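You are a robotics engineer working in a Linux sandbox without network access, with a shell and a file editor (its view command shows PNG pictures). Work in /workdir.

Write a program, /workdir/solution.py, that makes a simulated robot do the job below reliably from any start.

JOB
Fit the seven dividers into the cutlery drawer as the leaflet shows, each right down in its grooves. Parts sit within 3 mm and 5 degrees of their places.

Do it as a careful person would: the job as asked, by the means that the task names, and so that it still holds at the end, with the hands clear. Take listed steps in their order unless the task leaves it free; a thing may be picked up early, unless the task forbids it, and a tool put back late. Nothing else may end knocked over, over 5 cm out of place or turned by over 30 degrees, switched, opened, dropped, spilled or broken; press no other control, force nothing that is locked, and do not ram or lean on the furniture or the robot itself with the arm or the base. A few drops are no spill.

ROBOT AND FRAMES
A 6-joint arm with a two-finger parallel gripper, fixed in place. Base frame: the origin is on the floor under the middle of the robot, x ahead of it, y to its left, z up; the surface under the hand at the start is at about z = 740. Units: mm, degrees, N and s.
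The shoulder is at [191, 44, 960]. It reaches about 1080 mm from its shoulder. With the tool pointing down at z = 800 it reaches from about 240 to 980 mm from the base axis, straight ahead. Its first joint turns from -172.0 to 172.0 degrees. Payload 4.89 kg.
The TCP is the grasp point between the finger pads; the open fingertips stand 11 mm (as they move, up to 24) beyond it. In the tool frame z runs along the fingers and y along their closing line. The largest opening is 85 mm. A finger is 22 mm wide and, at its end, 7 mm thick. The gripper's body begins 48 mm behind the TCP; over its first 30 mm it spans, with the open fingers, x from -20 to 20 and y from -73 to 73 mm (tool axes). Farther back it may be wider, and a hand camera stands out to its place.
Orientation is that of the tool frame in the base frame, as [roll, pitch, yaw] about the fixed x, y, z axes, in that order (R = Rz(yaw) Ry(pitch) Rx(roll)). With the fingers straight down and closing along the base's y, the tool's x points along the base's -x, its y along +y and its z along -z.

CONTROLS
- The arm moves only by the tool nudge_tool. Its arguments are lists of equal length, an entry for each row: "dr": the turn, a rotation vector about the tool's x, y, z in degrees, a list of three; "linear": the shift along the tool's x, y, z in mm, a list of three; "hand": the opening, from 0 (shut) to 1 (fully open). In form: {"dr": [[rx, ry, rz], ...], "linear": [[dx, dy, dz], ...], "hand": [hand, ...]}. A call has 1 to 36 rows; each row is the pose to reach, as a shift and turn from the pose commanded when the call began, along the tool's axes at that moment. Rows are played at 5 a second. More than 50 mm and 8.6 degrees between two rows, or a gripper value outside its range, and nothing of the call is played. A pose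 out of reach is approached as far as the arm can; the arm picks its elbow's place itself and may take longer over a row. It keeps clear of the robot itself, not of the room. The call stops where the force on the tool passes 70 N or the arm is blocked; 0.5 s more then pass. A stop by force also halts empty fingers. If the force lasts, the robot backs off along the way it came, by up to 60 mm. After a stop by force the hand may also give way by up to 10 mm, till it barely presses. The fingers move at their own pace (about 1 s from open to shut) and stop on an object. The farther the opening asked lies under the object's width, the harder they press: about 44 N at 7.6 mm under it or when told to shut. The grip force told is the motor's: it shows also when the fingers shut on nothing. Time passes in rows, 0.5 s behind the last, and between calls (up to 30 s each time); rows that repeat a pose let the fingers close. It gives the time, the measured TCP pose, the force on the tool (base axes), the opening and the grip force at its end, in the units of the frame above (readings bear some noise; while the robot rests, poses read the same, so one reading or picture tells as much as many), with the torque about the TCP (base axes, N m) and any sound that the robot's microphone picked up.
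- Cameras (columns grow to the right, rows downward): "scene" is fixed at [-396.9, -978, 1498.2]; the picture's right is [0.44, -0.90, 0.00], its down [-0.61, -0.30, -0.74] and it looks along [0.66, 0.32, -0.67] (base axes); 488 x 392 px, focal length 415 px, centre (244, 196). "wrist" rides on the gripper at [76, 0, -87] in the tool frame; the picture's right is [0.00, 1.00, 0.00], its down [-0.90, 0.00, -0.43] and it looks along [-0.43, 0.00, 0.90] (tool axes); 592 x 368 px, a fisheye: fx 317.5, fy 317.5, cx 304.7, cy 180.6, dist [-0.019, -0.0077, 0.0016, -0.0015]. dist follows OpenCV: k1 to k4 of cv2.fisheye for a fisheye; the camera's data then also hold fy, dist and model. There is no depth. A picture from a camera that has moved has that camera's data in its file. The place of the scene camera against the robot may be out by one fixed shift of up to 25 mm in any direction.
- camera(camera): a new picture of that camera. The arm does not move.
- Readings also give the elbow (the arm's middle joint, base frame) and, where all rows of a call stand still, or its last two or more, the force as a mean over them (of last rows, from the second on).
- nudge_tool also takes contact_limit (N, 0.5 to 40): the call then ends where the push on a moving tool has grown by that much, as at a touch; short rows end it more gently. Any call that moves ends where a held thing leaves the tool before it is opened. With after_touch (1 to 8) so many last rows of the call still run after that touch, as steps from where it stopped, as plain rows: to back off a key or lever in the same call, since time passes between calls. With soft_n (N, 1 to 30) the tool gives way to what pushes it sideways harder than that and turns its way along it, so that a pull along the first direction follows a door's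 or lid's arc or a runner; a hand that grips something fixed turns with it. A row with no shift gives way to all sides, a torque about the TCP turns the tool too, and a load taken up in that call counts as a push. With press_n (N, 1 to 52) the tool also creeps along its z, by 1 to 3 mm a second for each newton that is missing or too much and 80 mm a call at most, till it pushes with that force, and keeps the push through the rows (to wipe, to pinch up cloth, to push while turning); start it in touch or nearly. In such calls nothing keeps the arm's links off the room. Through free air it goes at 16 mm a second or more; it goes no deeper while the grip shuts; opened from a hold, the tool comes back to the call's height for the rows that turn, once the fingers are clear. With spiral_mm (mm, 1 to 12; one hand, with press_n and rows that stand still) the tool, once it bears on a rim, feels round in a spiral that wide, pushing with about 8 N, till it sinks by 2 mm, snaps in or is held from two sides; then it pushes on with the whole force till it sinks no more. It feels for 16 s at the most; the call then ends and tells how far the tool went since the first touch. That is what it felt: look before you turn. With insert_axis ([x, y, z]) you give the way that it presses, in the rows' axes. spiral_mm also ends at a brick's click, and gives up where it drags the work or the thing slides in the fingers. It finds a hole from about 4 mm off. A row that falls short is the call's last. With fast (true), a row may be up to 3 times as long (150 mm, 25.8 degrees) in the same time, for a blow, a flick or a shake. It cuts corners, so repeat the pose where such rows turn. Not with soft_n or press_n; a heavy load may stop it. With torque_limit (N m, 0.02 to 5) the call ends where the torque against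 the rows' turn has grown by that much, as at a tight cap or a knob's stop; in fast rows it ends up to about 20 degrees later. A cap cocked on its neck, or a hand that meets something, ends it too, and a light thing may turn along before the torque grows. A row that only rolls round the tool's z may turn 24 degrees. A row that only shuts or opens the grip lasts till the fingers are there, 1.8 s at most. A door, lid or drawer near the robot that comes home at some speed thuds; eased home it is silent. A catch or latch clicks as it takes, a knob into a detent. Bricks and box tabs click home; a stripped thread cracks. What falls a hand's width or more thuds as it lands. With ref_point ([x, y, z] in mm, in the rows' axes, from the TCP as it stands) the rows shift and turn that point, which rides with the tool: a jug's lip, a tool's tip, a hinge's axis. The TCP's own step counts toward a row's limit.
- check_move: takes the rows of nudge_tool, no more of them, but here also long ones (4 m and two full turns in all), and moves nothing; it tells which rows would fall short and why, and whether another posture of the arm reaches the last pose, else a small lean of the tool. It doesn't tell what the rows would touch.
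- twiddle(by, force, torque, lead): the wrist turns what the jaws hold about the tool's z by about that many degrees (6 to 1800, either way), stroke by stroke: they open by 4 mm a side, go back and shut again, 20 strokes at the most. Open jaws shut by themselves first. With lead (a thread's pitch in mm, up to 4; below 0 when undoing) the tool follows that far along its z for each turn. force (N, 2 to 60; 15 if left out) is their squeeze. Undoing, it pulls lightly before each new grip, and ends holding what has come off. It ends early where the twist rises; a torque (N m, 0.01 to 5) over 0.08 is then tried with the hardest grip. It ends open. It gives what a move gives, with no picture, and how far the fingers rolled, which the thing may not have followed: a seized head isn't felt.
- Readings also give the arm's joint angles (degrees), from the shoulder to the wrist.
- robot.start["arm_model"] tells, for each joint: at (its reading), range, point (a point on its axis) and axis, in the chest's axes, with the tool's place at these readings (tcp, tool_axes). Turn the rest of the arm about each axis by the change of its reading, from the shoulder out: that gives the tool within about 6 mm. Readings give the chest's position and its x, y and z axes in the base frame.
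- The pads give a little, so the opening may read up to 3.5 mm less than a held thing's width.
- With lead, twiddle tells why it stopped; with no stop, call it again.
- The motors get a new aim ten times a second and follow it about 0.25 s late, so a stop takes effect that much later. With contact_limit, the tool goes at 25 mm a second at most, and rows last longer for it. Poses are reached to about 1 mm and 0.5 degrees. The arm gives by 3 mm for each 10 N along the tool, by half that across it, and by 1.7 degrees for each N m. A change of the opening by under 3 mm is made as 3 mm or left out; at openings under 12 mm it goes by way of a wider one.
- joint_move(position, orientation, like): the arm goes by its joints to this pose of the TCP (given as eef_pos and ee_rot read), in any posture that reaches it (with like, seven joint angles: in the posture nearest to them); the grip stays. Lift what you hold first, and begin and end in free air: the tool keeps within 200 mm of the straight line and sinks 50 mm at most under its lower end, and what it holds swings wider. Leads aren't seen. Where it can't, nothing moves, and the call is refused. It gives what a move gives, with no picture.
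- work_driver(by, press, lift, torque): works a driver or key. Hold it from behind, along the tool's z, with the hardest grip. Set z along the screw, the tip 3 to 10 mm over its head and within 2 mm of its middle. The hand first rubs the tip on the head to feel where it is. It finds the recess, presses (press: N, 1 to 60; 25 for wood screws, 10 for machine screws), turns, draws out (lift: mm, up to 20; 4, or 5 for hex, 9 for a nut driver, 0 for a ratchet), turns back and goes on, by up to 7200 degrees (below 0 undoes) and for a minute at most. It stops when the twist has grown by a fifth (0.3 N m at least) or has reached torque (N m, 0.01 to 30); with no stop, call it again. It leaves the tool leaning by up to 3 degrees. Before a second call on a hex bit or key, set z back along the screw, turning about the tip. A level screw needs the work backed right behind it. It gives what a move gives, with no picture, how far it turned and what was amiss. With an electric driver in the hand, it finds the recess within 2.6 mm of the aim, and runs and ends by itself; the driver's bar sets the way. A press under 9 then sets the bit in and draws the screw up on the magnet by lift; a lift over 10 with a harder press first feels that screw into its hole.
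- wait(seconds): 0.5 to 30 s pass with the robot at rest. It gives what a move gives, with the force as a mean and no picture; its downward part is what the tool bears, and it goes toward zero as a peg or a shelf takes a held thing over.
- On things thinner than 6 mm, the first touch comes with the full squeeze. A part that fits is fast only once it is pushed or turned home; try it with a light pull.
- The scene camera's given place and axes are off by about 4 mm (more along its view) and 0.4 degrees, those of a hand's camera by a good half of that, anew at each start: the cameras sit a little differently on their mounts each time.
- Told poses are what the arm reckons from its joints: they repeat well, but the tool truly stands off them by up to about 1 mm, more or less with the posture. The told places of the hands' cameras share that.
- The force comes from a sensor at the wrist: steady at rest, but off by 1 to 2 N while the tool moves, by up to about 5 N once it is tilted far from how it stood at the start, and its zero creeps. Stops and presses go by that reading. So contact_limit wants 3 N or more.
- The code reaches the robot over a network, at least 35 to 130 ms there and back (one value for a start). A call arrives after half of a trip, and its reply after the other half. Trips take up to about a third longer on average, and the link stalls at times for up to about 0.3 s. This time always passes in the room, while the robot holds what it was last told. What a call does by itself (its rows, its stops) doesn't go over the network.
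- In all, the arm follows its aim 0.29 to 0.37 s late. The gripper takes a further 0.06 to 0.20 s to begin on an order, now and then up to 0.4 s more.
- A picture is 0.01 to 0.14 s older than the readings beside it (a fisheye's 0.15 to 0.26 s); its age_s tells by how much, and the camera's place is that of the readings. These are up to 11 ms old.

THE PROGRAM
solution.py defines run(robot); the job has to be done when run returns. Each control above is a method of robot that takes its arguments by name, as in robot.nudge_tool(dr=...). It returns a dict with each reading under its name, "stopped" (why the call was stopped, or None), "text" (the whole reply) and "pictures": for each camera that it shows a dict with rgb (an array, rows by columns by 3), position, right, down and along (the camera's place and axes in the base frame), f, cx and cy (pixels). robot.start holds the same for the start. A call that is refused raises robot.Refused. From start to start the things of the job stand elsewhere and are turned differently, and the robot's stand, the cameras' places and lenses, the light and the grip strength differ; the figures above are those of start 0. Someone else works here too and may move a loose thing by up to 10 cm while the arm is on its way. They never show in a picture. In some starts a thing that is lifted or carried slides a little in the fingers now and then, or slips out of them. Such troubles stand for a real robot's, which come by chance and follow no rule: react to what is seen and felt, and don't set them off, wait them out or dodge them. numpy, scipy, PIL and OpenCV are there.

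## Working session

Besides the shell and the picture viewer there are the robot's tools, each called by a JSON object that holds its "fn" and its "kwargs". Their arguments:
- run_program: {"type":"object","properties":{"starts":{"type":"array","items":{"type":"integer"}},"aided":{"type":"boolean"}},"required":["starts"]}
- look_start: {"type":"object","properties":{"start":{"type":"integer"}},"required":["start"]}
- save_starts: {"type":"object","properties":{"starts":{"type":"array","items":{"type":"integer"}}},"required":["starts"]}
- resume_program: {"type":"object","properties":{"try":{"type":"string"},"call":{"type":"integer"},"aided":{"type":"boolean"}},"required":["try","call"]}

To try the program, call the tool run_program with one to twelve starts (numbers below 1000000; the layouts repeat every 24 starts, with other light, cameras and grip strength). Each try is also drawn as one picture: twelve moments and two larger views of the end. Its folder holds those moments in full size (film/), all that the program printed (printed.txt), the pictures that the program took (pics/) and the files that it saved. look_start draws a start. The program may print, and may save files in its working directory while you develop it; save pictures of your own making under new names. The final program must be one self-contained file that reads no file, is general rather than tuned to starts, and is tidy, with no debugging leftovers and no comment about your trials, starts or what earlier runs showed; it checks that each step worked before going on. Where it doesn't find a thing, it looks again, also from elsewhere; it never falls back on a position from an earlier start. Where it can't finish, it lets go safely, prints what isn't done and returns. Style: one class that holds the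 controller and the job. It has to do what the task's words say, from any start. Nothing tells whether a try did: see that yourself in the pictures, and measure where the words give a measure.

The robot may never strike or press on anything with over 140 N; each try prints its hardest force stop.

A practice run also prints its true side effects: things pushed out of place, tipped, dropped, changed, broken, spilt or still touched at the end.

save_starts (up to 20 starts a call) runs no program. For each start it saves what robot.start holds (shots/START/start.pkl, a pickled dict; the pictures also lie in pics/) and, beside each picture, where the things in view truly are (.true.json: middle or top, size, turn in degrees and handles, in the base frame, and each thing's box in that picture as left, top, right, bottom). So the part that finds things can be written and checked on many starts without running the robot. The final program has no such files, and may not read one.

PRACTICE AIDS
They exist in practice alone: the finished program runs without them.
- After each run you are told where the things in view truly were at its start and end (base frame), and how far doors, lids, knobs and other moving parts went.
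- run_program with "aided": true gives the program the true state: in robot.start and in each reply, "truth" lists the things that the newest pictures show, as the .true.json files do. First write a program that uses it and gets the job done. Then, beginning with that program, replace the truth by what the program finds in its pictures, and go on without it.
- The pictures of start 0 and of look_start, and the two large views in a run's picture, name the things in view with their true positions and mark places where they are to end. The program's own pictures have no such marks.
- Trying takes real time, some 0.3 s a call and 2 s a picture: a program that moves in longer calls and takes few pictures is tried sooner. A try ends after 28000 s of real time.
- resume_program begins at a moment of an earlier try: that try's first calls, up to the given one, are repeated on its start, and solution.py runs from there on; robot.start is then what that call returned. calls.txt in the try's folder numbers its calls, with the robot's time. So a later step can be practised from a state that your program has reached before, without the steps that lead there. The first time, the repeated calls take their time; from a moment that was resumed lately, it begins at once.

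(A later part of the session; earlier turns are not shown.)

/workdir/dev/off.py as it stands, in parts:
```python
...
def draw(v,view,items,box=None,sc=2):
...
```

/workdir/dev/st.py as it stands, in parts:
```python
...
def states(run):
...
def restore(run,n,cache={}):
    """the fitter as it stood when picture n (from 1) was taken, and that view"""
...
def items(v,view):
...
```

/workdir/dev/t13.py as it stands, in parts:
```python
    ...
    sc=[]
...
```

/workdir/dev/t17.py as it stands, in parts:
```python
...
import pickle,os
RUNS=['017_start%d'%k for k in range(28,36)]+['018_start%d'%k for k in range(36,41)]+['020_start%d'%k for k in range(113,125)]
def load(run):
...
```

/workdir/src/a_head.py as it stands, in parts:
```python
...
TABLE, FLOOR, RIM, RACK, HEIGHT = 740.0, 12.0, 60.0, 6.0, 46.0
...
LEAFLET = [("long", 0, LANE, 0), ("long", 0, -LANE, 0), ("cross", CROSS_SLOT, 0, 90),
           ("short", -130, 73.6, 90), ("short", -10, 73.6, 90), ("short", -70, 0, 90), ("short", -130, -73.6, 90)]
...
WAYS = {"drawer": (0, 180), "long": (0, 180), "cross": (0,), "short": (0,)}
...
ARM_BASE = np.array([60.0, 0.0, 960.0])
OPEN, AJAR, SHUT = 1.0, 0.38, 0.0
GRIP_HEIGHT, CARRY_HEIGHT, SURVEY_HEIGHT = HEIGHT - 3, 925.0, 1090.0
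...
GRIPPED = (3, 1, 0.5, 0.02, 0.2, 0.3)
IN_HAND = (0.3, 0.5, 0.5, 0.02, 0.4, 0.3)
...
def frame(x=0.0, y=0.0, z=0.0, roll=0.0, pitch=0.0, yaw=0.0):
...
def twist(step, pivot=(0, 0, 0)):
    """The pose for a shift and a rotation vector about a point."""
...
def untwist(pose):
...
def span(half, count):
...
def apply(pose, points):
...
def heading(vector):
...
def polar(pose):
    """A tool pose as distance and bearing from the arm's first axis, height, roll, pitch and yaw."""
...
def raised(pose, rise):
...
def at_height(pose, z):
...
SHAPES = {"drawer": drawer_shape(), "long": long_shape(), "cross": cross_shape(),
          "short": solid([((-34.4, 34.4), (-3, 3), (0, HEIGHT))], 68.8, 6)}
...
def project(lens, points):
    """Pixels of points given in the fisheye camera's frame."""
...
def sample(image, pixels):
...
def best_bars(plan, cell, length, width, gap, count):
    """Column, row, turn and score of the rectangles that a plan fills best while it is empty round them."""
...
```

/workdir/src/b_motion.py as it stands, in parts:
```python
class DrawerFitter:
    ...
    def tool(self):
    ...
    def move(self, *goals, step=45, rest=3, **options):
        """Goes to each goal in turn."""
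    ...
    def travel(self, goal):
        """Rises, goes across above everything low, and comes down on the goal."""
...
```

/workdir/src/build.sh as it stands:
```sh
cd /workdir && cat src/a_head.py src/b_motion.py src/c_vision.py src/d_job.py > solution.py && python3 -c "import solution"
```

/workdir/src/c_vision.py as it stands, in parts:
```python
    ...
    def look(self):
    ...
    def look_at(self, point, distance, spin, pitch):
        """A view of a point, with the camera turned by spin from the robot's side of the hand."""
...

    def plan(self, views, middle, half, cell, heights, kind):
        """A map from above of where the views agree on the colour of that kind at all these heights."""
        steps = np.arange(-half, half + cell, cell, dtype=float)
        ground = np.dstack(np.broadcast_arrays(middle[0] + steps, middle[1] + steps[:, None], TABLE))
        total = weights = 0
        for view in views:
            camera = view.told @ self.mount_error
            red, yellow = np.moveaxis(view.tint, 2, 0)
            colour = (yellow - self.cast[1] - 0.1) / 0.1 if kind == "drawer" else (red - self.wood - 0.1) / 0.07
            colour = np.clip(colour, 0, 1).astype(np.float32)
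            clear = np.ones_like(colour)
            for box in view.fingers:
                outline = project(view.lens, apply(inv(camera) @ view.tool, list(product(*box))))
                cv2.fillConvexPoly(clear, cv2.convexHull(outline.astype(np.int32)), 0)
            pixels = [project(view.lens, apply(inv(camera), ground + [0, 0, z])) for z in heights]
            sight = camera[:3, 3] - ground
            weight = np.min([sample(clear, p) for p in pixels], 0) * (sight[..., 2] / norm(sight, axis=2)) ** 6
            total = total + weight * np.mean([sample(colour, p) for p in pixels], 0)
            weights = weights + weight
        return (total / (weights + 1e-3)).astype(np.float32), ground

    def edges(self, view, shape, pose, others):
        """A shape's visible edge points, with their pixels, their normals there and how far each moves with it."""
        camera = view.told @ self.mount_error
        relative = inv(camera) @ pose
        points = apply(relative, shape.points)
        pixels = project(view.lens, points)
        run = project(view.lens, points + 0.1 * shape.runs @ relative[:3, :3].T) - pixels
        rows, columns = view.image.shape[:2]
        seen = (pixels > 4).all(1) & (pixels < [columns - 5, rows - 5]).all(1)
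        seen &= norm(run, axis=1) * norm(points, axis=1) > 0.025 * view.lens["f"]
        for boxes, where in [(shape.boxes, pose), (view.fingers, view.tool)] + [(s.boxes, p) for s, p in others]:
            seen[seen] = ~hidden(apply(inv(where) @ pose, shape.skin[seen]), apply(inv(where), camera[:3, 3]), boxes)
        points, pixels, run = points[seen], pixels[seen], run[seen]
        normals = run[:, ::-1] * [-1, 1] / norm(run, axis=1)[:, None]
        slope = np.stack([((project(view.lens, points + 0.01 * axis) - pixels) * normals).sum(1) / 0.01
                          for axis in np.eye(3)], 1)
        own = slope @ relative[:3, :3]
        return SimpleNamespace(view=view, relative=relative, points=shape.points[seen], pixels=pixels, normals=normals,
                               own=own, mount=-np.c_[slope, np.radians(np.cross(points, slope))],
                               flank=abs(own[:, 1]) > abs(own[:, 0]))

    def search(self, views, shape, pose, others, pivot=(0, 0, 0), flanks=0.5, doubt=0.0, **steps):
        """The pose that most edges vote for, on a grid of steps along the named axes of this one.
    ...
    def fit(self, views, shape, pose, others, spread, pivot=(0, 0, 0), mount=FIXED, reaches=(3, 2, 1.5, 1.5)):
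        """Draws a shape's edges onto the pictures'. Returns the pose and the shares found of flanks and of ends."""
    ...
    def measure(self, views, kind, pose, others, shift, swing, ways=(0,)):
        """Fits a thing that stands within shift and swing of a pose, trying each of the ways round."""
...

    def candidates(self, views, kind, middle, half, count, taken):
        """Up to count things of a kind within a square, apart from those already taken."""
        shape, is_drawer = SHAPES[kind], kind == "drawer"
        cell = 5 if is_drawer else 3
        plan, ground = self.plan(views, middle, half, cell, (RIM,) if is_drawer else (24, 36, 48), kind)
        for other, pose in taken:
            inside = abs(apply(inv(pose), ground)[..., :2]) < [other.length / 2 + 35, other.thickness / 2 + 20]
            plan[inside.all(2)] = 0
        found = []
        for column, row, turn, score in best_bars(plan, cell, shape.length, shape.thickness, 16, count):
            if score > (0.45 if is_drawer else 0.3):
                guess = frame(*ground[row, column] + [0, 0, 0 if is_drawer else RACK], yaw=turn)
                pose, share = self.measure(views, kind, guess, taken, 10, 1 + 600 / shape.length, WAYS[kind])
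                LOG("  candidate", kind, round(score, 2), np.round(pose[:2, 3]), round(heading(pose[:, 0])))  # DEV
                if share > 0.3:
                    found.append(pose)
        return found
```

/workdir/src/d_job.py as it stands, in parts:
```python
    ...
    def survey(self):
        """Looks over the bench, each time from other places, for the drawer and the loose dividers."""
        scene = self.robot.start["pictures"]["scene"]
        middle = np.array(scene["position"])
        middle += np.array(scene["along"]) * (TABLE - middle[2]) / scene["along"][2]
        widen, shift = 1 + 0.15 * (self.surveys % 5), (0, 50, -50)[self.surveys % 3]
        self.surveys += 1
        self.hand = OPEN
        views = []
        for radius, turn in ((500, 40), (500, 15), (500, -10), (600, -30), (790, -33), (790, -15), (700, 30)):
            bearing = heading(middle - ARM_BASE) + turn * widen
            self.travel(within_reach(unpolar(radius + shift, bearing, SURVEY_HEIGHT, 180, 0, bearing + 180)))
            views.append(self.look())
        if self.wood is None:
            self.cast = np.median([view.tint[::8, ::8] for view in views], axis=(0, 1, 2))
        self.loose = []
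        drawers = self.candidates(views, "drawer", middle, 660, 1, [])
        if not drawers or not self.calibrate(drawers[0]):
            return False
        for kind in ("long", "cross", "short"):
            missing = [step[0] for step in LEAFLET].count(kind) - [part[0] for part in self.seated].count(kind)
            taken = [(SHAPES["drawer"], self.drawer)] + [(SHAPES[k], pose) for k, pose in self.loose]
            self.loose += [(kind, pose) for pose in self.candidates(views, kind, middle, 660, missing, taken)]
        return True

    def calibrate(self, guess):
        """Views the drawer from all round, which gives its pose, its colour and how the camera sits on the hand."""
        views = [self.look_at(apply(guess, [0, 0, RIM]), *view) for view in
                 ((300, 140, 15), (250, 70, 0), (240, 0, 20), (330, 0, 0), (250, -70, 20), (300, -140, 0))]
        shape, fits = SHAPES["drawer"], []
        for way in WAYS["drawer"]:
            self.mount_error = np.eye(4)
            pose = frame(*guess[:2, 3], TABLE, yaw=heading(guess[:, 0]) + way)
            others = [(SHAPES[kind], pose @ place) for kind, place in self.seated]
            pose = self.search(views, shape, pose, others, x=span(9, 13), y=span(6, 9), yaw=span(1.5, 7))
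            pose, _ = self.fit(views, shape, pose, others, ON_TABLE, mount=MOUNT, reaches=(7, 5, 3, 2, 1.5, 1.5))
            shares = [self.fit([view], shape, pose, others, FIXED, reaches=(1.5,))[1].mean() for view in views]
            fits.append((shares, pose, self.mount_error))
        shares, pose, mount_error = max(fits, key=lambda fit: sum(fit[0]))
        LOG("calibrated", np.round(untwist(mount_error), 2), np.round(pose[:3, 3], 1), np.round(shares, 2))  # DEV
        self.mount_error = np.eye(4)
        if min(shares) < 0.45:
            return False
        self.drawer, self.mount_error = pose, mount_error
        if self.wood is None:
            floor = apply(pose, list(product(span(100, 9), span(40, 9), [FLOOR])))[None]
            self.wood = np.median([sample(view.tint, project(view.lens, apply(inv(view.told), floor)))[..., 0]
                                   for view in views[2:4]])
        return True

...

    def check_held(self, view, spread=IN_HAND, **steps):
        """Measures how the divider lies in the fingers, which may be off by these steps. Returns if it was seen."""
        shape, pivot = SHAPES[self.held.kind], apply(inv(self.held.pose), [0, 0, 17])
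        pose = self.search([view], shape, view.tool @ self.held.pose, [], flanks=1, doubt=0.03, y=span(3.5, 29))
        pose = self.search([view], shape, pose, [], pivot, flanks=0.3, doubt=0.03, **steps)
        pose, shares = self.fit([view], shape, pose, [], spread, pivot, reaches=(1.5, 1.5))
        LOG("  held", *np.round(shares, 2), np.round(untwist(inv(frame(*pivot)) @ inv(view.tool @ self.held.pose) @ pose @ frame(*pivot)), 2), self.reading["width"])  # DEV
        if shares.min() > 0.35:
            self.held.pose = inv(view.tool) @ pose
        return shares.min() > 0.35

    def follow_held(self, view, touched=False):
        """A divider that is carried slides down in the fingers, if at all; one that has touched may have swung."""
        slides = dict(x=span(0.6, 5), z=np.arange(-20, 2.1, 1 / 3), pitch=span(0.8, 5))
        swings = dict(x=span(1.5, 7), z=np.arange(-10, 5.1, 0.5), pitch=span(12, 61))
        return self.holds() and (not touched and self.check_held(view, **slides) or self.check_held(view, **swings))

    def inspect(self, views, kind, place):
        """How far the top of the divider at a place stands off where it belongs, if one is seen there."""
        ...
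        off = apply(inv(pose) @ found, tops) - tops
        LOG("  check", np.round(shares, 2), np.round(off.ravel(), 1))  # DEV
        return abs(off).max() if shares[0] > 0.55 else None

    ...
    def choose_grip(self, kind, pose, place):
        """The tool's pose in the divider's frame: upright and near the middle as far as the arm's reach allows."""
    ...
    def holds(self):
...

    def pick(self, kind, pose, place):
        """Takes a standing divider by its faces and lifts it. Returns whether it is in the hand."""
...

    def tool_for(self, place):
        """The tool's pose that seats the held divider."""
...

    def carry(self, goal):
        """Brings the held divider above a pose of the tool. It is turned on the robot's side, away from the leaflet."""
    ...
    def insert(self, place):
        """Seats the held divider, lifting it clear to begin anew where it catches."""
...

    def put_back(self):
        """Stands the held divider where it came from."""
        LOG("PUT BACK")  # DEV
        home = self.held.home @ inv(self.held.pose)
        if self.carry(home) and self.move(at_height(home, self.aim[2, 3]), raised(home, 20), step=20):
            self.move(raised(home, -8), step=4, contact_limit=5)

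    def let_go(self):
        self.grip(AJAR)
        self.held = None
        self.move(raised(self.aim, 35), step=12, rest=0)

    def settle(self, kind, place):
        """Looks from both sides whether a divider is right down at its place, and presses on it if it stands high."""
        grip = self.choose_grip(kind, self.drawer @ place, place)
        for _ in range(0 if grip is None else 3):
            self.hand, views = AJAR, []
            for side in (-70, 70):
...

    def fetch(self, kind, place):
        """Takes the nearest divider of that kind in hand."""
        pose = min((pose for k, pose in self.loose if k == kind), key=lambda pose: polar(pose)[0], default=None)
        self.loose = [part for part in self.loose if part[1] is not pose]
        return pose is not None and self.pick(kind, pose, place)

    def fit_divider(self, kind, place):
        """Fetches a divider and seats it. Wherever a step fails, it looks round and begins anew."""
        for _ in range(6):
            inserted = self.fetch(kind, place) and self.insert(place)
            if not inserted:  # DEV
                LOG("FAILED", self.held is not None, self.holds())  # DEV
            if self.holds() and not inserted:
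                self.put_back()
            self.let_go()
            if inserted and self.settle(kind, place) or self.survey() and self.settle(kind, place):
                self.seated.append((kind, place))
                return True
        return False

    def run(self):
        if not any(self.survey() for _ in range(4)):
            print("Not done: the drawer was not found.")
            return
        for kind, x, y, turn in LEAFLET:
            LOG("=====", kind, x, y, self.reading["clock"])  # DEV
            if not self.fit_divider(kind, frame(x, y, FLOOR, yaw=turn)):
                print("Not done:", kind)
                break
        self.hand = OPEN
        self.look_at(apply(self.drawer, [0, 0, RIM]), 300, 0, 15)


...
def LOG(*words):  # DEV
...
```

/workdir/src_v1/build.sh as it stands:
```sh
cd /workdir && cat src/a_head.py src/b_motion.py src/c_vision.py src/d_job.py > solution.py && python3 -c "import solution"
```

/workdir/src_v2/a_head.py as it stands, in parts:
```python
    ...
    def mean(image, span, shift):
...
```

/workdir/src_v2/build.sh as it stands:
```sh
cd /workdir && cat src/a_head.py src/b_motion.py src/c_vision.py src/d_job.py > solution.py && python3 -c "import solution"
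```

View /tmp/a.png

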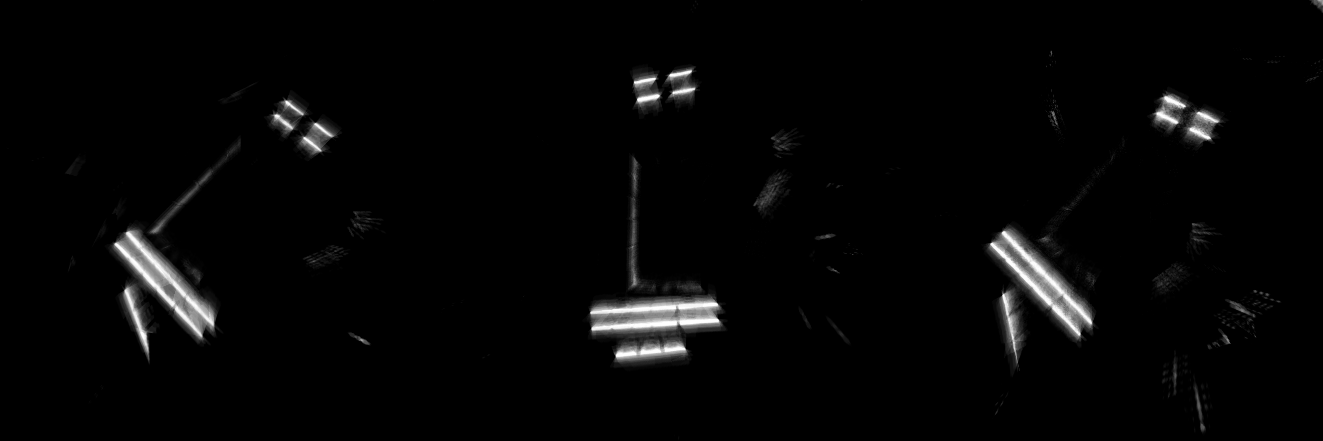

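```bash
cd /workdir && cat runs/019_*/printed.txt | cut -c1-900; grep -n -B8 -A3 "left the tool" runs/020_start114/calls.txt | cut -c1-200 | head -30; grep -A3 "STOP" runs/020_start114/log.txt | cut -c1-300; sed -n '95,112p' runs/020_start114/calls.txt | cut -c1-150
```

```text
s  | s  | s  | s  | s  | s  | s  | s  | s  | s  | s  | s  | l 12.0s [-2  0 -3] t0 | l  | l 4.1s [-1  0 -4] t0 | l  | l  | l  | c  | c  | c  | s  | s 9.8s [-1 -1 -6] t0 | s  | s LOST at 3.2 s, z+74 -> [521.0, -297.0, 769.0] tilt 0 | s  | s LOST at 3.4 s, z+75 -> [633.0, -352.0, 769.0] tilt 0 | s  | s  | s 7.9s [-2  0 -4] t0 | l 13.8s [ 1  0 -4] t0 | l  | l  | l 2.0s [  1   0 -19] t0; LOST at 3.3 s, z+75 -> [90.0, -761.0, 769.0] tilt 0 | c  | c  | c  | s LOST at 5.5 s, z+100 -> [563.0, -508.0, 769.0] tilt 0 | s  | s  | s  | s  | s  | s  | s  | s 2.0s [  0   0 -15] t0; LOST at 3.4 s, z+75 -> [501.0, -387.0, 769.0] tilt 0 | l 8.0s [-1  0 -4] t2; 12.0s [-1 -1 -3] t5 | l  | l  | l 12.0s [ 0 -1 -6] t0 | l  | l  | c 14.0s [ 0  0 -5] t3 | c 12.0s [ 1  0 -2] t3 | c  | 
STOP stopped in row 6: the held thing left the tool; the commanded pose is now the measured one  [0.11, -0.49, 0.22] | ft_torque: [0.13, 0.03, -0.02] | width: 0.0 | grasp_force: 17.8 | joint angles: [-109.4, 50.7, 0.0, 57.8, 108.3, 90.1, -70.8] | elbow: [-42.8, -312.1, 1229.0] | joints allow a turn 
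FAILED True False
  off [-0.52 -0.38 -0.3  -0.05  0.24  0.  ]
  pic 28
95 187.2 s nudge_tool
96 188.7 s nudge_tool
97 190.2 s nudge_tool
98 191.7 s nudge_tool
99 194.6 s nudge_tool
100 195.9 s nudge_tool
101 200.6 s nudge_tool
102 204.1 s nudge_tool
103 204.1 s camera
104 206.7 s nudge_tool
105 206.7 s camera
106 211.5 s nudge_tool
107 212.7 s nudge_tool
108 212.8 s camera
109 213.8 s nudge_tool
110 216.4 s nudge_tool
111 218.7 s nudge_tool
112 218.8 s camera
```

```bash
cd /workdir && python3 - <<'E'
p='src/c_vision.py'; s=open(p).read()
def cut(a,b,new):
    global s
    i=s.index(a); j=s.index(b,i) if b else len(s); s=s[:i]+new+s[j:]
cut('    def plan(self','    def edges(','''    def colour(self, view, kind):
        """How much each pixel looks like that kind of thing, and whether it is clear of the fingers."""
        red, yellow = np.moveaxis(view.tint, 2, 0)
        colour = (yellow - self.cast[1] - 0.1) / 0.1 if kind == "drawer" else (red - self.wood - 0.08) / 0.07
        clear = np.ones(red.shape, np.float32)
        for box in view.fingers:
            outline = project(view.lens, apply(inv(self.told_mount @ self.mount_error), list(product(*box))))
            cv2.fillConvexPoly(clear, cv2.convexHull(outline.astype(np.int32)), 0)
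        return np.clip(colour, 0, 1).astype(np.float32), clear

    def plan(self, views, kind, middle, cell, heights):
        """A map from above of where, within reach, the views agree on a kind's colour at all these heights."""
        steps = np.arange(-660.0, 661, cell)
        ground = np.dstack(np.broadcast_arrays(middle[0] + steps, middle[1] + steps[:, None], TABLE))
        total = weights = 0
        for view in views:
            camera = view.told @ self.mount_error
            colour, clear = self.colour(view, kind)
            pixels = [project(view.lens, apply(inv(camera), ground + [0, 0, z])) for z in heights]
            sight = camera[:3, 3] - ground
            weight = np.min([sample(clear, p) for p in pixels], 0) * (sight[..., 2] / norm(sight, axis=2)) ** 2
            total = total + weight * np.mean([sample(colour, p) for p in pixels], 0)
            weights = weights + weight
        near = abs(norm((ground - ARM_BASE)[..., :2], axis=2) - 710) < 420
        return SimpleNamespace(fill=(near * total / (weights + 1e-3)).astype(np.float32), ground=ground, cell=cell)

''')
cut('    def candidates(',None,'''    def candidates(self, views, plan, kind, count, taken):
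        """Up to count things of a kind that stand on a plan, apart from those already taken."""
        shape, fill, found = SHAPES[kind], plan.fill.copy(), []
        for other, pose in taken:
            fill[(abs(apply(inv(pose), plan.ground)[..., :2]) < [other.length / 2 + 20, other.thickness / 2 + 20]).all(2)] = 0
        for column, row, turn, score in best_bars(fill, plan.cell, shape.length, shape.thickness, 16, count):
            if score > 0.25 + 17 / shape.length:
                guess = frame(*plan.ground[row, column] + [0, 0, 0 if kind == "drawer" else RACK], yaw=turn)
                pose, share = self.measure(views, kind, guess, taken, 10, 1 + 600 / shape.length, WAYS[kind])
                LOG("  candidate", kind, round(score, 2), np.round(pose[:2, 3]), round(heading(pose[:, 0])))  # DEV
                if share > 0.4:
                    found.append(pose)
        return found

''')
open(p,'w').write(s)
p='src/d_job.py'; s=open(p).read()
cut('        drawers = self.candidates(','        shape, fits = SHAPES["drawer"], []','''        drawers = self.candidates(views, self.plan(views, "drawer", middle, 5, (RIM,)), "drawer", 1, [])
        if not drawers:
            return False
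        close = [self.look_at(apply(drawers[0], [0, 0, RIM]), *view) for view in
                 ((300, 140, 15), (250, 70, 0), (240, 0, 20), (330, 0, 0), (250, -70, 20), (300, -140, 0))]
        if not self.calibrate(close, drawers[0]):
            return False
        plan = self.plan(views + close, "divider", middle, 3, (24, 36, 48))
        for kind in ("long", "cross", "short"):
            missing = [step[0] for step in LEAFLET].count(kind) - [part[0] for part in self.seated].count(kind)
            taken = [(SHAPES["drawer"], self.drawer)] + [(SHAPES[k], pose) for k, pose in self.loose]
            self.loose += [(kind, pose) for pose in self.candidates(views, plan, kind, missing, taken)]
        return True

    def calibrate(self, views, guess):
        """Finds, from views all round the drawer, its pose, its colour and how the camera sits on the hand."""
''')
s=s.replace("shares[0] > 0.55","shares[0] > 0.65").replace("z=np.arange(-20, 2.1, 1 / 3)","z=np.arange(-26, 2.1, 1 / 3)")
open(p,'w').write(s)
E
sh src/build.sh; cd dev; python3 t13.py 017_start{28..35} 018_start{36..40} 020_start{113..124} | sed 's/wood//; s/True//'; cat t4.py | head -20
```

```text
28   0.15 d2/1 l1/-0 l1/-0 c0/0 s2/-0 s2/0 s1/-0 s1/-0 7 [0.78 0.66 0.62 0.72 0.8  0.8  0.78 0.76] 7
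29   0.19 d1/0 l1/-0 l1/-0 c2/0 s1/-1 s1/-0 s1/-0 s1/-0 7 [0.61 0.61 0.59 0.62 0.81 0.73 0.69 0.67] 8
30   0.16 d1/-0 l1/-0 l1/-0 c1/0 s0/-0 s1/1 s0/-0 s0/-0 7 [0.61 0.64 0.61 0.72 0.85 0.85 0.83 0.81] 7
31   0.15 d1/0 l1/-0 l1/-0 c1/-0 s1/0 s0/0 s1/1 s1/1 7 [0.68 0.65 0.64 0.67 0.8  0.75 0.71 0.71] 6
32   0.19 d2/-0 l3/-0 l3/-0 c3/-0 s2/0 s1/-0 s2/1 s1/0 7 [0.5  0.63 0.59 0.66 0.78 0.76 0.71 0.64] 7
33   0.16 d1/-0 l1/1 l1/1 c1/1 s1/1 s1/0 s1/1 s1/1 7 [0.56 0.7  0.7  0.68 0.82 0.81 0.78 0.76] 7
34   0.12 d1/-0 l1/-0 l1/-0 c1/-0 s2/1 s2/-0 s2/0 s1/0 7 [0.8  0.65 0.65 0.78 0.8  0.77 0.75 0.74] 7
35   0.13 d1/-0 l2/0 l2/0 c2/-0 s2/-0 s2/0 s1/-0 s2/0 7 [0.45 0.68 0.68 0.69 0.84 0.77 0.77 0.75] 7
36   0.13 d1/-1 l3/-0 l2/-0 c2/-1 s1/1 s1/-0 s2/0 s1/-0 7 [0.73 0.69 0.67 0.73 0.85 0.85 0.82 0.8 ] 7
37   0.13 d0/1 l1/0 l2/0 c3/1 s2/-0 s3/0 s2/-0 s3/-1 7 [0.7  0.7  0.68 0.71 0.81 0.79 0.73 0.72] 7
38   0.16 d0/0 l2/0 l1/0 c1/0 s3/1 s4/0 s3/0 s3/-0 7 [0.56 0.68 0.67 0.68 0.8  0.77 0.76 0.75] 7
39   0.20 d1/-0 l1/-0 l1/-0 c1/-1 s0/-2 s1/-1 s1/-1 s1/-1 7 [0.48 0.6  0.6  0.59 0.74 0.73 0.71 0.71] 7
40   0.21 d1/0 l1/-0 l1/-0 c1/-0 s1/-0 s1/-0 s1/-1 s1/-0 7 [0.59 0.63 0.63 0.72 0.84 0.83 0.81 0.78] 7
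13   0.17 d1/0 l2/0 l1/0 c2/-0 s1/-1 s1/-0 s2/-1 s2/-1 7 [0.7  0.7  0.65 0.74 0.84 0.83 0.81 0.81] 7
14   0.14 d1/0 l0/0 l1/0 c1/0 s1/0 s1/1 s1/0 s0/0 7 [0.74 0.64 0.63 0.7  0.78 0.77 0.77 0.76] 7
15   0.16 d1/0 l0/-0 l1/-0 c0/-0 s0/0 s2/0 s2/0 s1/-0 7 [0.5  0.68 0.66 0.7  0.87 0.85 0.81 0.79] 7
16   0.14 d1/-1 l3/0 l3/0 c4/-1 s2/-1 s1/1 s2/-1 s2/-1 7 [0.69 0.65 0.64 0.65 0.85 0.79 0.76 0.72] 8
17   0.14 d1/-1 l1/-0 l1/-0 c2/-0 s2/-0 s2/-0 s1/-0 s1/-0 7 [0.7  0.68 0.67 0.75 0.85 0.8  0.78 0.71] 8
18   0.17 d1/-0 l2/0 l2/0 c1/-0 s1/0 s1/0 s2/0 s2/0 7 [0.64 0.66 0.66 0.71 0.82 0.8  0.8  0.77] 7
19   0.14 d2/0 l3/0 l2/0 c2/-0 s2/0 s2/0 s2/0 s2/0 7 [0.55 0.67 0.64 0.77 0.83 0.81 0.8  0.77] 7
20   0.15 d1/-0 l1/0 l1/0 c1/-0 s1/0 s0/-0 s0/-0 s0/-0 7 [0.61 0.68 0.66 0.42 0.78 0.74 0.74 0.73] 7
21   0.12 d0/-0 l0/0 l0/0 c1/-0 s0/1 s0/1 s0/0 s0/1 7 [0.58 0.65 0.62 0.73 0.81 0.79 0.76 0.73] 7
22   0.18 d1/-0 l1/0 l1/0 c1/0 s0/1 s1/0 s1/1 s1/-0 7 [0.61 0.68 0.68 0.71 0.82 0.81 0.78 0.73] 7
23   0.15 d2/0 l2/-0 l2/-0 c2/-1 s1/0 s2/0 s2/0 s2/1 7 [0.55 0.65 0.63 0.74 0.83 0.82 0.8  0.78] 7
24   0.07 d0/0 l1/-1 l1/-1 c1/0 s0/-0 s1/-0 s1/-1 s1/-0 7 [0.81 0.64 0.59 0.75 0.82 0.8  0.79 0.75] 7
from st import *
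run=sys.argv[1]; ims=[]
for n in map(int,sys.argv[2:]):
    v,view=restore(run,n)
    it=items(v,view)+[(SHAPES[k],p) for k,p in v.loose]
    a=draw(v,view,it,sc=2); b=draw(v,view,[],sc=2)
    ims.append(np.hstack([b[:,300:900],a[:,300:900]]))
cv2.imwrite('/tmp/a.png',np.vstack(ims))
```

```bash
cd /workdir && python3 - <<'E'
p='src/c_vision.py'; s=open(p).read()
s=s.replace('''            weight = np.min([sample(clear, p) for p in pixels], 0) * (sight[..., 2] / norm(sight, axis=2)) ** 2
''','''            steep = (sight[..., 2] / norm(sight, axis=2)) ** (6 if kind == "drawer" else 2)
            weight = steep * np.min([sample(clear, p) for p in pixels], 0)
''')
open(p,'w').write(s)
E
sh src/build.sh; cd dev; cat > t20.py <<'E'
# overlay of the in-hand estimate AFTER picture n was evaluated
from st import *
ims=[]
for a in sys.argv[1:]:
    run,n=a.split(':'); n=int(n); v,view=restore(run,n); w,_=restore(run,n+1)
    if w.held: v.held=w.held
    it=[(SHAPES[v.held.kind],view.tool@v.held.pose)]
    ims.append(np.hstack([draw(v,view,[],sc=2)[:,480:740],draw(v,view,it,sc=2)[:,480:740]]))
cv2.imwrite('/tmp/a.png',np.hstack(ims))
E
python3 t20.py 020_start119:16 020_start119:17 020_start115:52; grep -A12 "pic 52" ../runs/020_start115/log.txt | cut -c1-120
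```

```text
  pic 52
  held 0.39 0.62 [-2.000e-02  2.900e-01 -2.009e+01 -0.000e+00  8.100e-01  1.000e-02] 5.9
  measure drawer [0.94]
  drawer moved [-0.2   0.5  -0.01 -0.01  0.    0.  ]
  off [-0.2  -0.07 -0.48  0.15 -0.11  0.18]
  pic 53
  held 0.53 0.69 [-0.06 -0.54 -0.04 -0.    0.06  0.02] 5.9
  measure drawer [0.92]
  drawer moved [-0.18 -0.08 -0.02  0.   -0.   -0.04]
     51 0 F [-0.2 -0.1  0.5] T [0.01 0.1  0.01] at [-0.4  0.  50.8]
     49 0 F [-0.2 -0.3  0.7] T [0.03 0.1  0.01] at [-0.4  0.  48.7]
     47 0 F [-0.3 -0.2  0.6] T [0.02 0.07 0.02] at [-0.4 -0.1 46.6]
     45 0 F [-0.5 -0.3  0.6] T [0.03 0.06 0.01] at [-0.4 -0.2 44.5]
```

View /tmp/a.png

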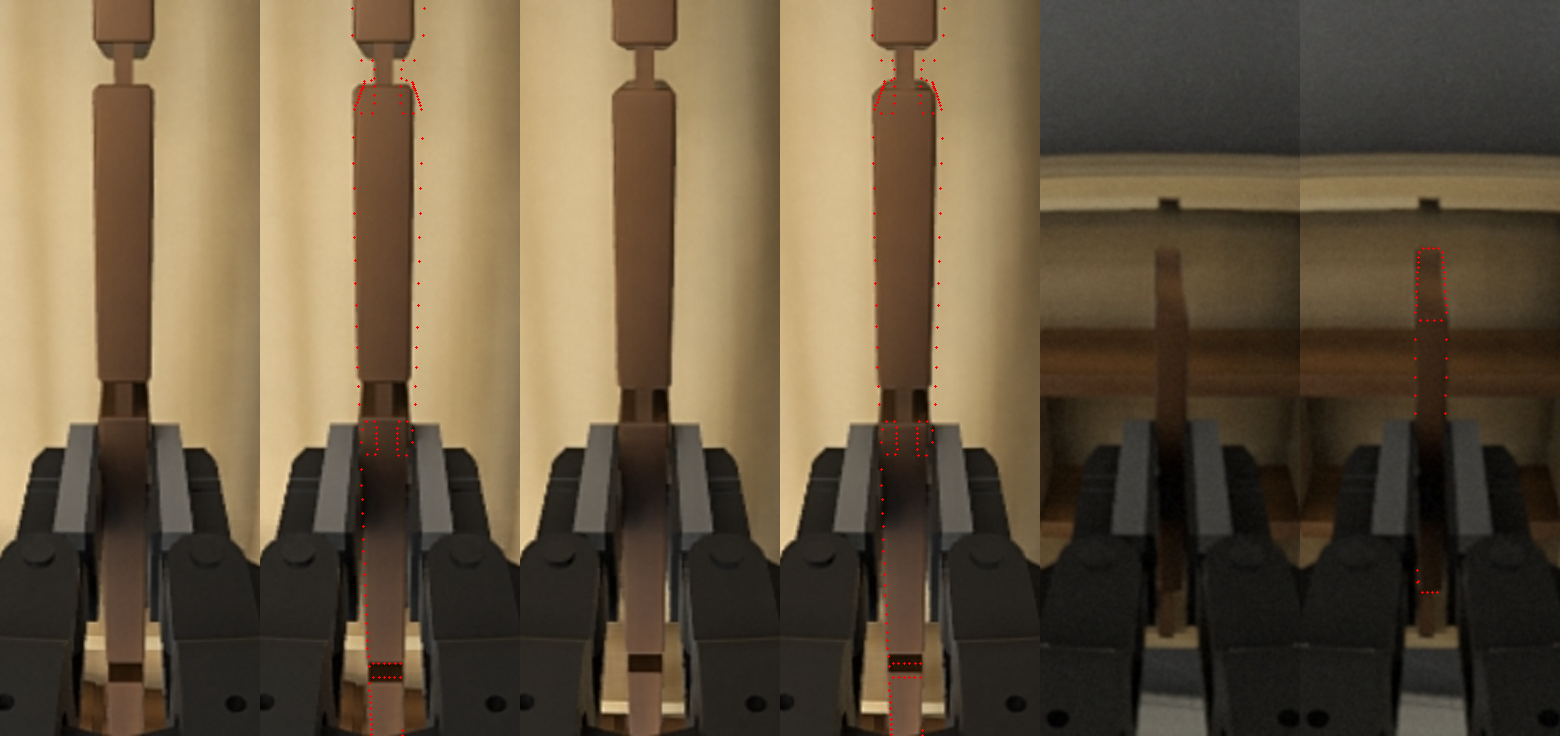

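```bash
cd /workdir/dev; cat > t21.py <<'E'
from st import *
ims=[]
for a in sys.argv[1:]:
    run,n=a.split(':'); n=int(n); v,view=restore(run,n); ref=restore(run,16)[0].held.pose
    sh=SHAPES[v.held.kind]; pivot=apply(inv(ref),[0,0,17]); p0=view.tool@ref
    p=v.search([view],sh,p0,[],flanks=1,doubt=.03,y=span(3.5,29)); print('y',untwist(inv(p0)@p)[1])
    for name,q in(('y0',p0),('ys',p)):
      t0=time.time()
      r=v.search([view],sh,q,[],pivot,flanks=.3,doubt=.03,x=span(4,9),z=np.arange(-27,2,.5),pitch=span(6,25))
      r,s=v.fit([view],sh,r,[],IN_HAND,pivot,reaches=(1.5,1.5))
      print(name,untwist(inv(frame(*pivot))@inv(p0)@r@frame(*pivot)),s,time.time()-t0)
      if name=='y0': ims.append(draw(v,view,[(sh,r)],sc=2)[:,480:740])
cv2.imwrite('/tmp/a.png',np.hstack(ims))
E
python3 t21.py 020_start119:16 020_start119:17; grep -A3 "pic 15" ../runs/020_start119/log.txt
```

```text
y 0.75
y0 [  0.05  -0.05 -15.04  -0.    -2.05   0.11] [0.79 0.94] 0.08054566383361816
ys [  0.03   0.44 -15.03   0.    -2.04  -0.1 ] [0.3  0.94] 0.07998085021972656
y 0.75
y0 [ -0.04  -0.03 -15.63   0.     1.1    0.02] [0.76 0.64] 0.07603788375854492
ys [ -0.07   0.67 -15.59   0.     1.11   0.04] [0.21 0.67] 0.0797123908996582
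  pic 15
  held 0.68 0.94 [ 0.44  0.5   0.05  0.   -0.06 -0.01] 9.9
  off [ 0.31  0.12 -0.61  0.1   0.07  0.09]
  pic 16
```

View /tmp/a.png

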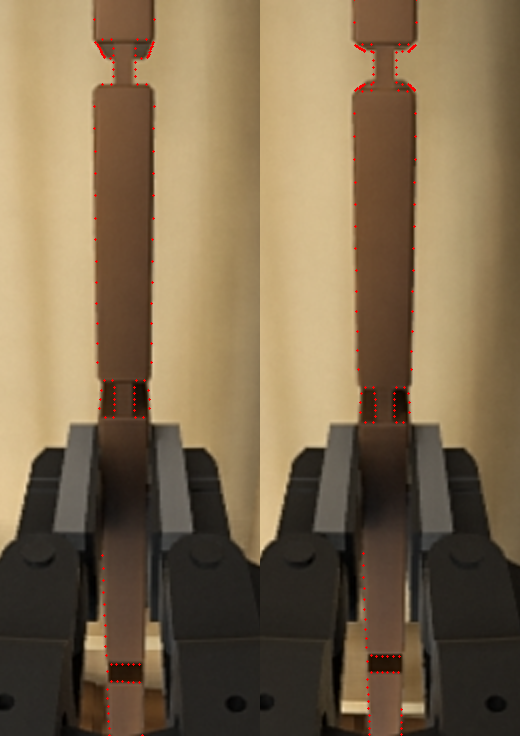

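```bash
cd /workdir/dev; cat > t22.py <<'E'
from st import *
C=[]
for run in ['018_start%d'%k for k in (28,29,33,37,38,39,40)]+['020_start%d'%k for k in (113,114,115,116,117,118,121,122,123,124)]:
    S,F=states(run)
    for n,s in enumerate(S[:-1],1):
        if s['held'] is None or S[n]['held'] is None or s['reading']['eef_pos'][2]<900: continue
        v,view=restore(run,n); C.append((run,n,v,view,v.held.pose,S[n]['held'].pose))
print(len(C))
rng=np.random.default_rng(0)
def test(name,f):
    E={}; t0=time.time()
    for run,n,v,view,prior,ref in C:
        sh=SHAPES[v.held.kind]; pv=apply(inv(ref),[0,0,17])
        for case,(dz,dp) in enumerate([(0,0),(5,0),(15,0),(5,2.5)]):
            if dp and v.held.kind=='short': continue
            p0=prior@twist(np.array([0,0,dz,0,dp,0.]),pv); piv=apply(inv(p0),[0,0,17])
            p,s=f(v,view,sh,view.tool@p0,piv)
            ends=np.array([[-sh.length/2,0,0],[sh.length/2,0,0]]); e=apply(inv(view.tool@ref)@p,ends)-ends
            E.setdefault(v.held.kind,[]).append((abs(e[:,0]).max(),abs(e[:,1]).max(),abs(e[:,2].mean()),s.min(),case))
    print(name,'%.0fs'%(time.time()-t0))
    for k,e in E.items():
        e=np.array(e); bad=(e[:,0]>1.5)|(e[:,1]>1)|(e[:,2]>2.5)
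        print('  ',k,len(e),'bad',np.bincount(e[bad,4].astype(int),minlength=4),'p90',np.percentile(e[:,:3],90,axis=0),'share',np.percentile(e[:,3],[0,5,50]))
def old(v,view,sh,p,piv):
    p=v.search([view],sh,p,[],flanks=1,doubt=.03,y=span(3.5,29))
    p=v.search([view],sh,p,[],piv,flanks=.3,doubt=.03,x=span(.6,5),z=np.arange(-26,2.1,1/3),pitch=span(.8,5))
    return v.fit([view],sh,p,[],IN_HAND,piv,reaches=(1.5,1.5))
def new(doubt,fl,k):
    def f(v,view,sh,p,piv):
        sw=sh.length/k
        p=v.search([view],sh,p,[],piv,flanks=fl,doubt=doubt,x=span(.6,3),y=span(.8,5),z=np.arange(-26,2.1,.5),pitch=span(sw,2*int(sw*2+1)+1))
        return v.fit([view],sh,p,[],IN_HAND,piv,reaches=(1.5,1.5))
    return f
test('old',old); test('new .03 .3',new(.03,.3,60)); test('new .03 .5',new(.03,.5,60))
E
time python3 t22.py
```

```text
119
old 5s
   long 136 bad [ 0  1 23 24] p90 [1.73 1.17 1.41] share [0.02 0.25 0.6 ]
   cross 68 bad [ 0  3  0 14] p90 [1.   0.34 4.73] share [0.22 0.44 0.75]
   short 204 bad [0 0 1 0] p90 [0.29 0.17 0.57] share [0.36 0.61 0.77]
new .03 .3 23s
   long 136 bad [1 2 2 2] p90 [0.62 0.45 0.59] share [0.31 0.45 0.71]
   cross 68 bad [0 3 0 1] p90 [0.53 0.23 1.81] share [0.56 0.65 0.82]
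   short 204 bad [0 0 1 0] p90 [0.43 0.3  0.69] share [0.31 0.61 0.77]
new .03 .5 23s
   long 136 bad [1 1 1 2] p90 [0.6  0.45 0.58] share [0.27 0.47 0.71]
   cross 68 bad [0 2 0 2] p90 [0.51 0.25 1.56] share [0.65 0.66 0.78]
   short 204 bad [0 0 1 0] p90 [0.46 0.31 0.6 ] share [0.31 0.62 0.77]
real	1m0.850s
user	0m58.711s
sys	0m2.269s
```

```bash
cd /workdir/dev; sed -i "s/^test('old'.*/test('new',new(.03,.5,60))/; s/            E.setdefault/            if abs(e[:,0]).max()>1.5 or abs(e[:,1]).max()>1 or abs(e[:,2].mean())>2.5 or s.min()<.36: print(run,n,v.held.kind,case,e.ravel(),s)\n            E.setdefault/" t22.py; python3 t22.py
```

```text
119
018_start29 24 long 2 [-0.61 -0.07  0.57 -0.62  0.11 -2.01] [0.74 0.27]
018_start38 16 long 3 [-0.59  0.01  2.06 -0.62 -0.02 -2.1 ] [0.77 0.33]
018_start39 28 cross 1 [ 0.73 -0.23  3.6   0.72 -0.06  1.73] [0.73 0.89]
018_start39 53 short 0 [ 0.31 -0.01  0.15  0.31 -0.    0.14] [0.81 0.31]
018_start39 53 short 1 [ 0.31 -0.01  0.15  0.31 -0.    0.14] [0.81 0.31]
018_start39 53 short 2 [ 0.31 -0.01  0.15  0.31 -0.    0.14] [0.81 0.31]
020_start115 28 cross 3 [-1.11 -0.1   3.74 -1.14 -0.06  7.27] [0.66 0.89]
020_start115 52 short 2 [ 0.41 -0.44 15.45  0.37 -0.43 17.8 ] [0.58 0.77]
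020_start122 28 cross 3 [-0.09  0.05  5.67 -0.13  0.01  1.58] [0.87 0.67]
020_start123 28 cross 1 [ 0.76 -0.27  2.81  0.76 -0.01  3.38] [0.89 0.89]
020_start124 16 long 3 [ -2.73   0.25  13.07  -3.7   -0.38 -14.17] [0.72 0.58]
020_start124 22 long 0 [-0.29  0.77  1.81 -0.31 -1.21 -0.9 ] [0.84 0.9 ]
020_start124 22 long 1 [-0.32  0.74  1.35 -0.33 -1.18 -0.67] [0.86 0.72]
020_start124 22 long 2 [ 0.13  0.61 -0.54  0.13 -1.1   0.77] [0.86 0.83]
020_start124 22 long 3 [ 0.06  0.63 -0.25  0.05 -1.12  0.53] [0.85 0.83]
new 24s
   long 136 bad [1 1 1 2] p90 [0.6  0.45 0.58] share [0.27 0.47 0.71]
   cross 68 bad [0 2 0 2] p90 [0.51 0.25 1.56] share [0.65 0.66 0.78]
   short 204 bad [0 0 1 0] p90 [0.46 0.31 0.6 ] share [0.31 0.62 0.77]
```

```bash
cd /workdir && grep -h -B1 "  pick" runs/020_*/log.txt | grep measure | tr -d '[]' | awk '{m=$3; if ($4>m) m=$4; print m,$2}' | sort -n | head -5 | tr '\n' ';'; python3 - <<'E'
p='src/d_job.py'; s=open(p).read()
def cut(a,b,new):
    global s
    i=s.index(a); j=s.index(b,i) if b else len(s); s=s[:i]+new+s[j:]
cut('    def check_held(','    def inspect(','''    def check_held(self, spread, view, **steps):
        """Measures how the divider lies in the fingers, which may be off by these steps. Returns if it was seen."""
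        shape, pivot = SHAPES[self.held.kind], apply(inv(self.held.pose), [0, 0, 17])
        pose = self.search([view], shape, view.tool @ self.held.pose, [], pivot, doubt=0.03, **steps)
        pose, (flanks, ends) = self.fit([view], shape, pose, [], spread, pivot, reaches=(1.5, 1.5))
        LOG("  held", *np.round([flanks, ends], 2), np.round(untwist(inv(frame(*pivot)) @ inv(view.tool @ self.held.pose) @ pose @ frame(*pivot)), 2), self.reading["width"])  # DEV
        if flanks < 0.35 or ends < 0.25:
            return False
        self.held.pose = inv(view.tool) @ pose
        return True

    def follow_held(self, view, touched=False):
        """A divider may slide down and droop in the fingers; one that has touched something may have swung."""
        swing = 12 if touched else SHAPES[self.held.kind].length / 60
        return self.holds() and self.check_held(IN_HAND, view, x=span(1.5, 7) if touched else span(0.6, 3),
                                                y=span(0.8, 5), z=np.arange(-26, 13, 0.5),
                                                pitch=span(swing, 2 * int(2 * swing) + 3))

''')
cut('    def pick(self','    def tool_for(','''    def approach(self, kind, pose, place):
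        """Goes above a standing divider and measures it from there. Returns its pose and the grip, if it is there."""
        self.hand = AJAR
        others = [(SHAPES[other], where) for other, where in self.loose]
        for _ in range(3):
            grip = self.choose_grip(kind, pose, place)
            if grip is None or not self.travel(raised(pose @ grip, 75)):
                break
            seen, share = self.measure([self.look()], kind, pose, others, 8, 1 + 300 / SHAPES[kind].length, WAYS[kind])
            LOG("  pick", kind, np.round(untwist(inv(pose) @ seen), 1), "grip", np.round(grip[0, 3]), np.round(polar(pose @ grip)))  # DEV
            if share < 0.45:
                break
            if seen[:, 0] @ pose[:, 0] > 0:
                return seen, grip
            pose = seen
        return None, None

    def take(self, kind, pose, grip):
        """Takes a divider by its faces and lifts it. Returns whether it is in the hand and still held deeply."""
        if not (self.move(raised(pose @ grip, 45), rest=0) and self.move(pose @ grip, step=8, contact_limit=12)):
            return False
        self.grip(SHUT)
        # The pads square the divider up between them; along them it stays where it stood.
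        x, _, z, _, pitch, _ = untwist(inv(pose @ grip) @ self.tool())
        self.held = SimpleNamespace(kind=kind, pose=inv(grip @ frame(x, 0, z, pitch=pitch)), home=pose)
        if not self.holds():
            return False
        self.check_held(GRIPPED, self.look(), x=span(4, 33), y=span(3, 25))
        start = self.aim
        return (self.move(raised(start, 20), step=7, rest=0) and self.move(raised(start, 75), step=25)
                and self.follow_held(self.look()) and inv(self.held.pose)[2, 3] < GRIP_HEIGHT + 8)

''')
cut('    def put_back(self','    def settle(','''    def put_back(self):
        """Stands the divider in the hand, if there is one, where it came from, and lets go."""
        if self.holds():
            LOG("PUT BACK")  # DEV
            home = self.held.home @ inv(self.held.pose)
            if norm((home - self.aim)[:2, 3]) > 30:
                self.carry(home)
            if self.move(at_height(home, self.aim[2, 3]), raised(home, 45), step=20):
                self.move(raised(home, -8), step=4, contact_limit=5)
        self.let_go()

    def let_go(self):
        self.grip(AJAR)
        self.held = None
        self.move(raised(self.aim, 35), step=12, rest=0)

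''')
cut('    def fetch(self','    def run(self','''    def fetch(self, kind, place):
        """Takes the nearest divider of that kind in hand, and takes it anew if it slips as it is lifted."""
        pose = min((pose for k, pose in self.loose if k == kind), key=lambda pose: polar(pose)[0], default=None)
        self.loose = [part for part in self.loose if part[1] is not pose]
        for _ in range(0 if pose is None else 3):
            pose, grip = self.approach(kind, pose, place)
            if pose is None:
                break
            if self.take(kind, pose, grip):
                return True
            LOG("TAKE FAILED", self.held is not None, self.holds())  # DEV
            self.put_back()
        return False

    def fit_divider(self, kind, place):
        """Fetches a divider and seats it. Wherever a step fails, it looks round and begins anew."""
        for _ in range(6):
            if self.fetch(kind, place) and self.insert(place):
                self.let_go()
                if self.settle(kind, place):
                    return True
            else:
                self.put_back()
            LOG("AGAIN")  # DEV
            if self.survey() and self.settle(kind, place):
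                return True
        return False

''')
s=s.replace('''            if not self.fit_divider(kind, frame(x, y, FLOOR, yaw=turn)):
                print("Not done:", kind)
                break
''','''            place = frame(x, y, FLOOR, yaw=turn)
            if not self.fit_divider(kind, place):
                print("Not done:", kind)
                break
            self.seated.append((kind, place))
''')
open(p,'w').write(s)
E
sh src/build.sh
```

```text
0.61 short;0.74 long;0.74 short;0.76 long;0.77 short;
```

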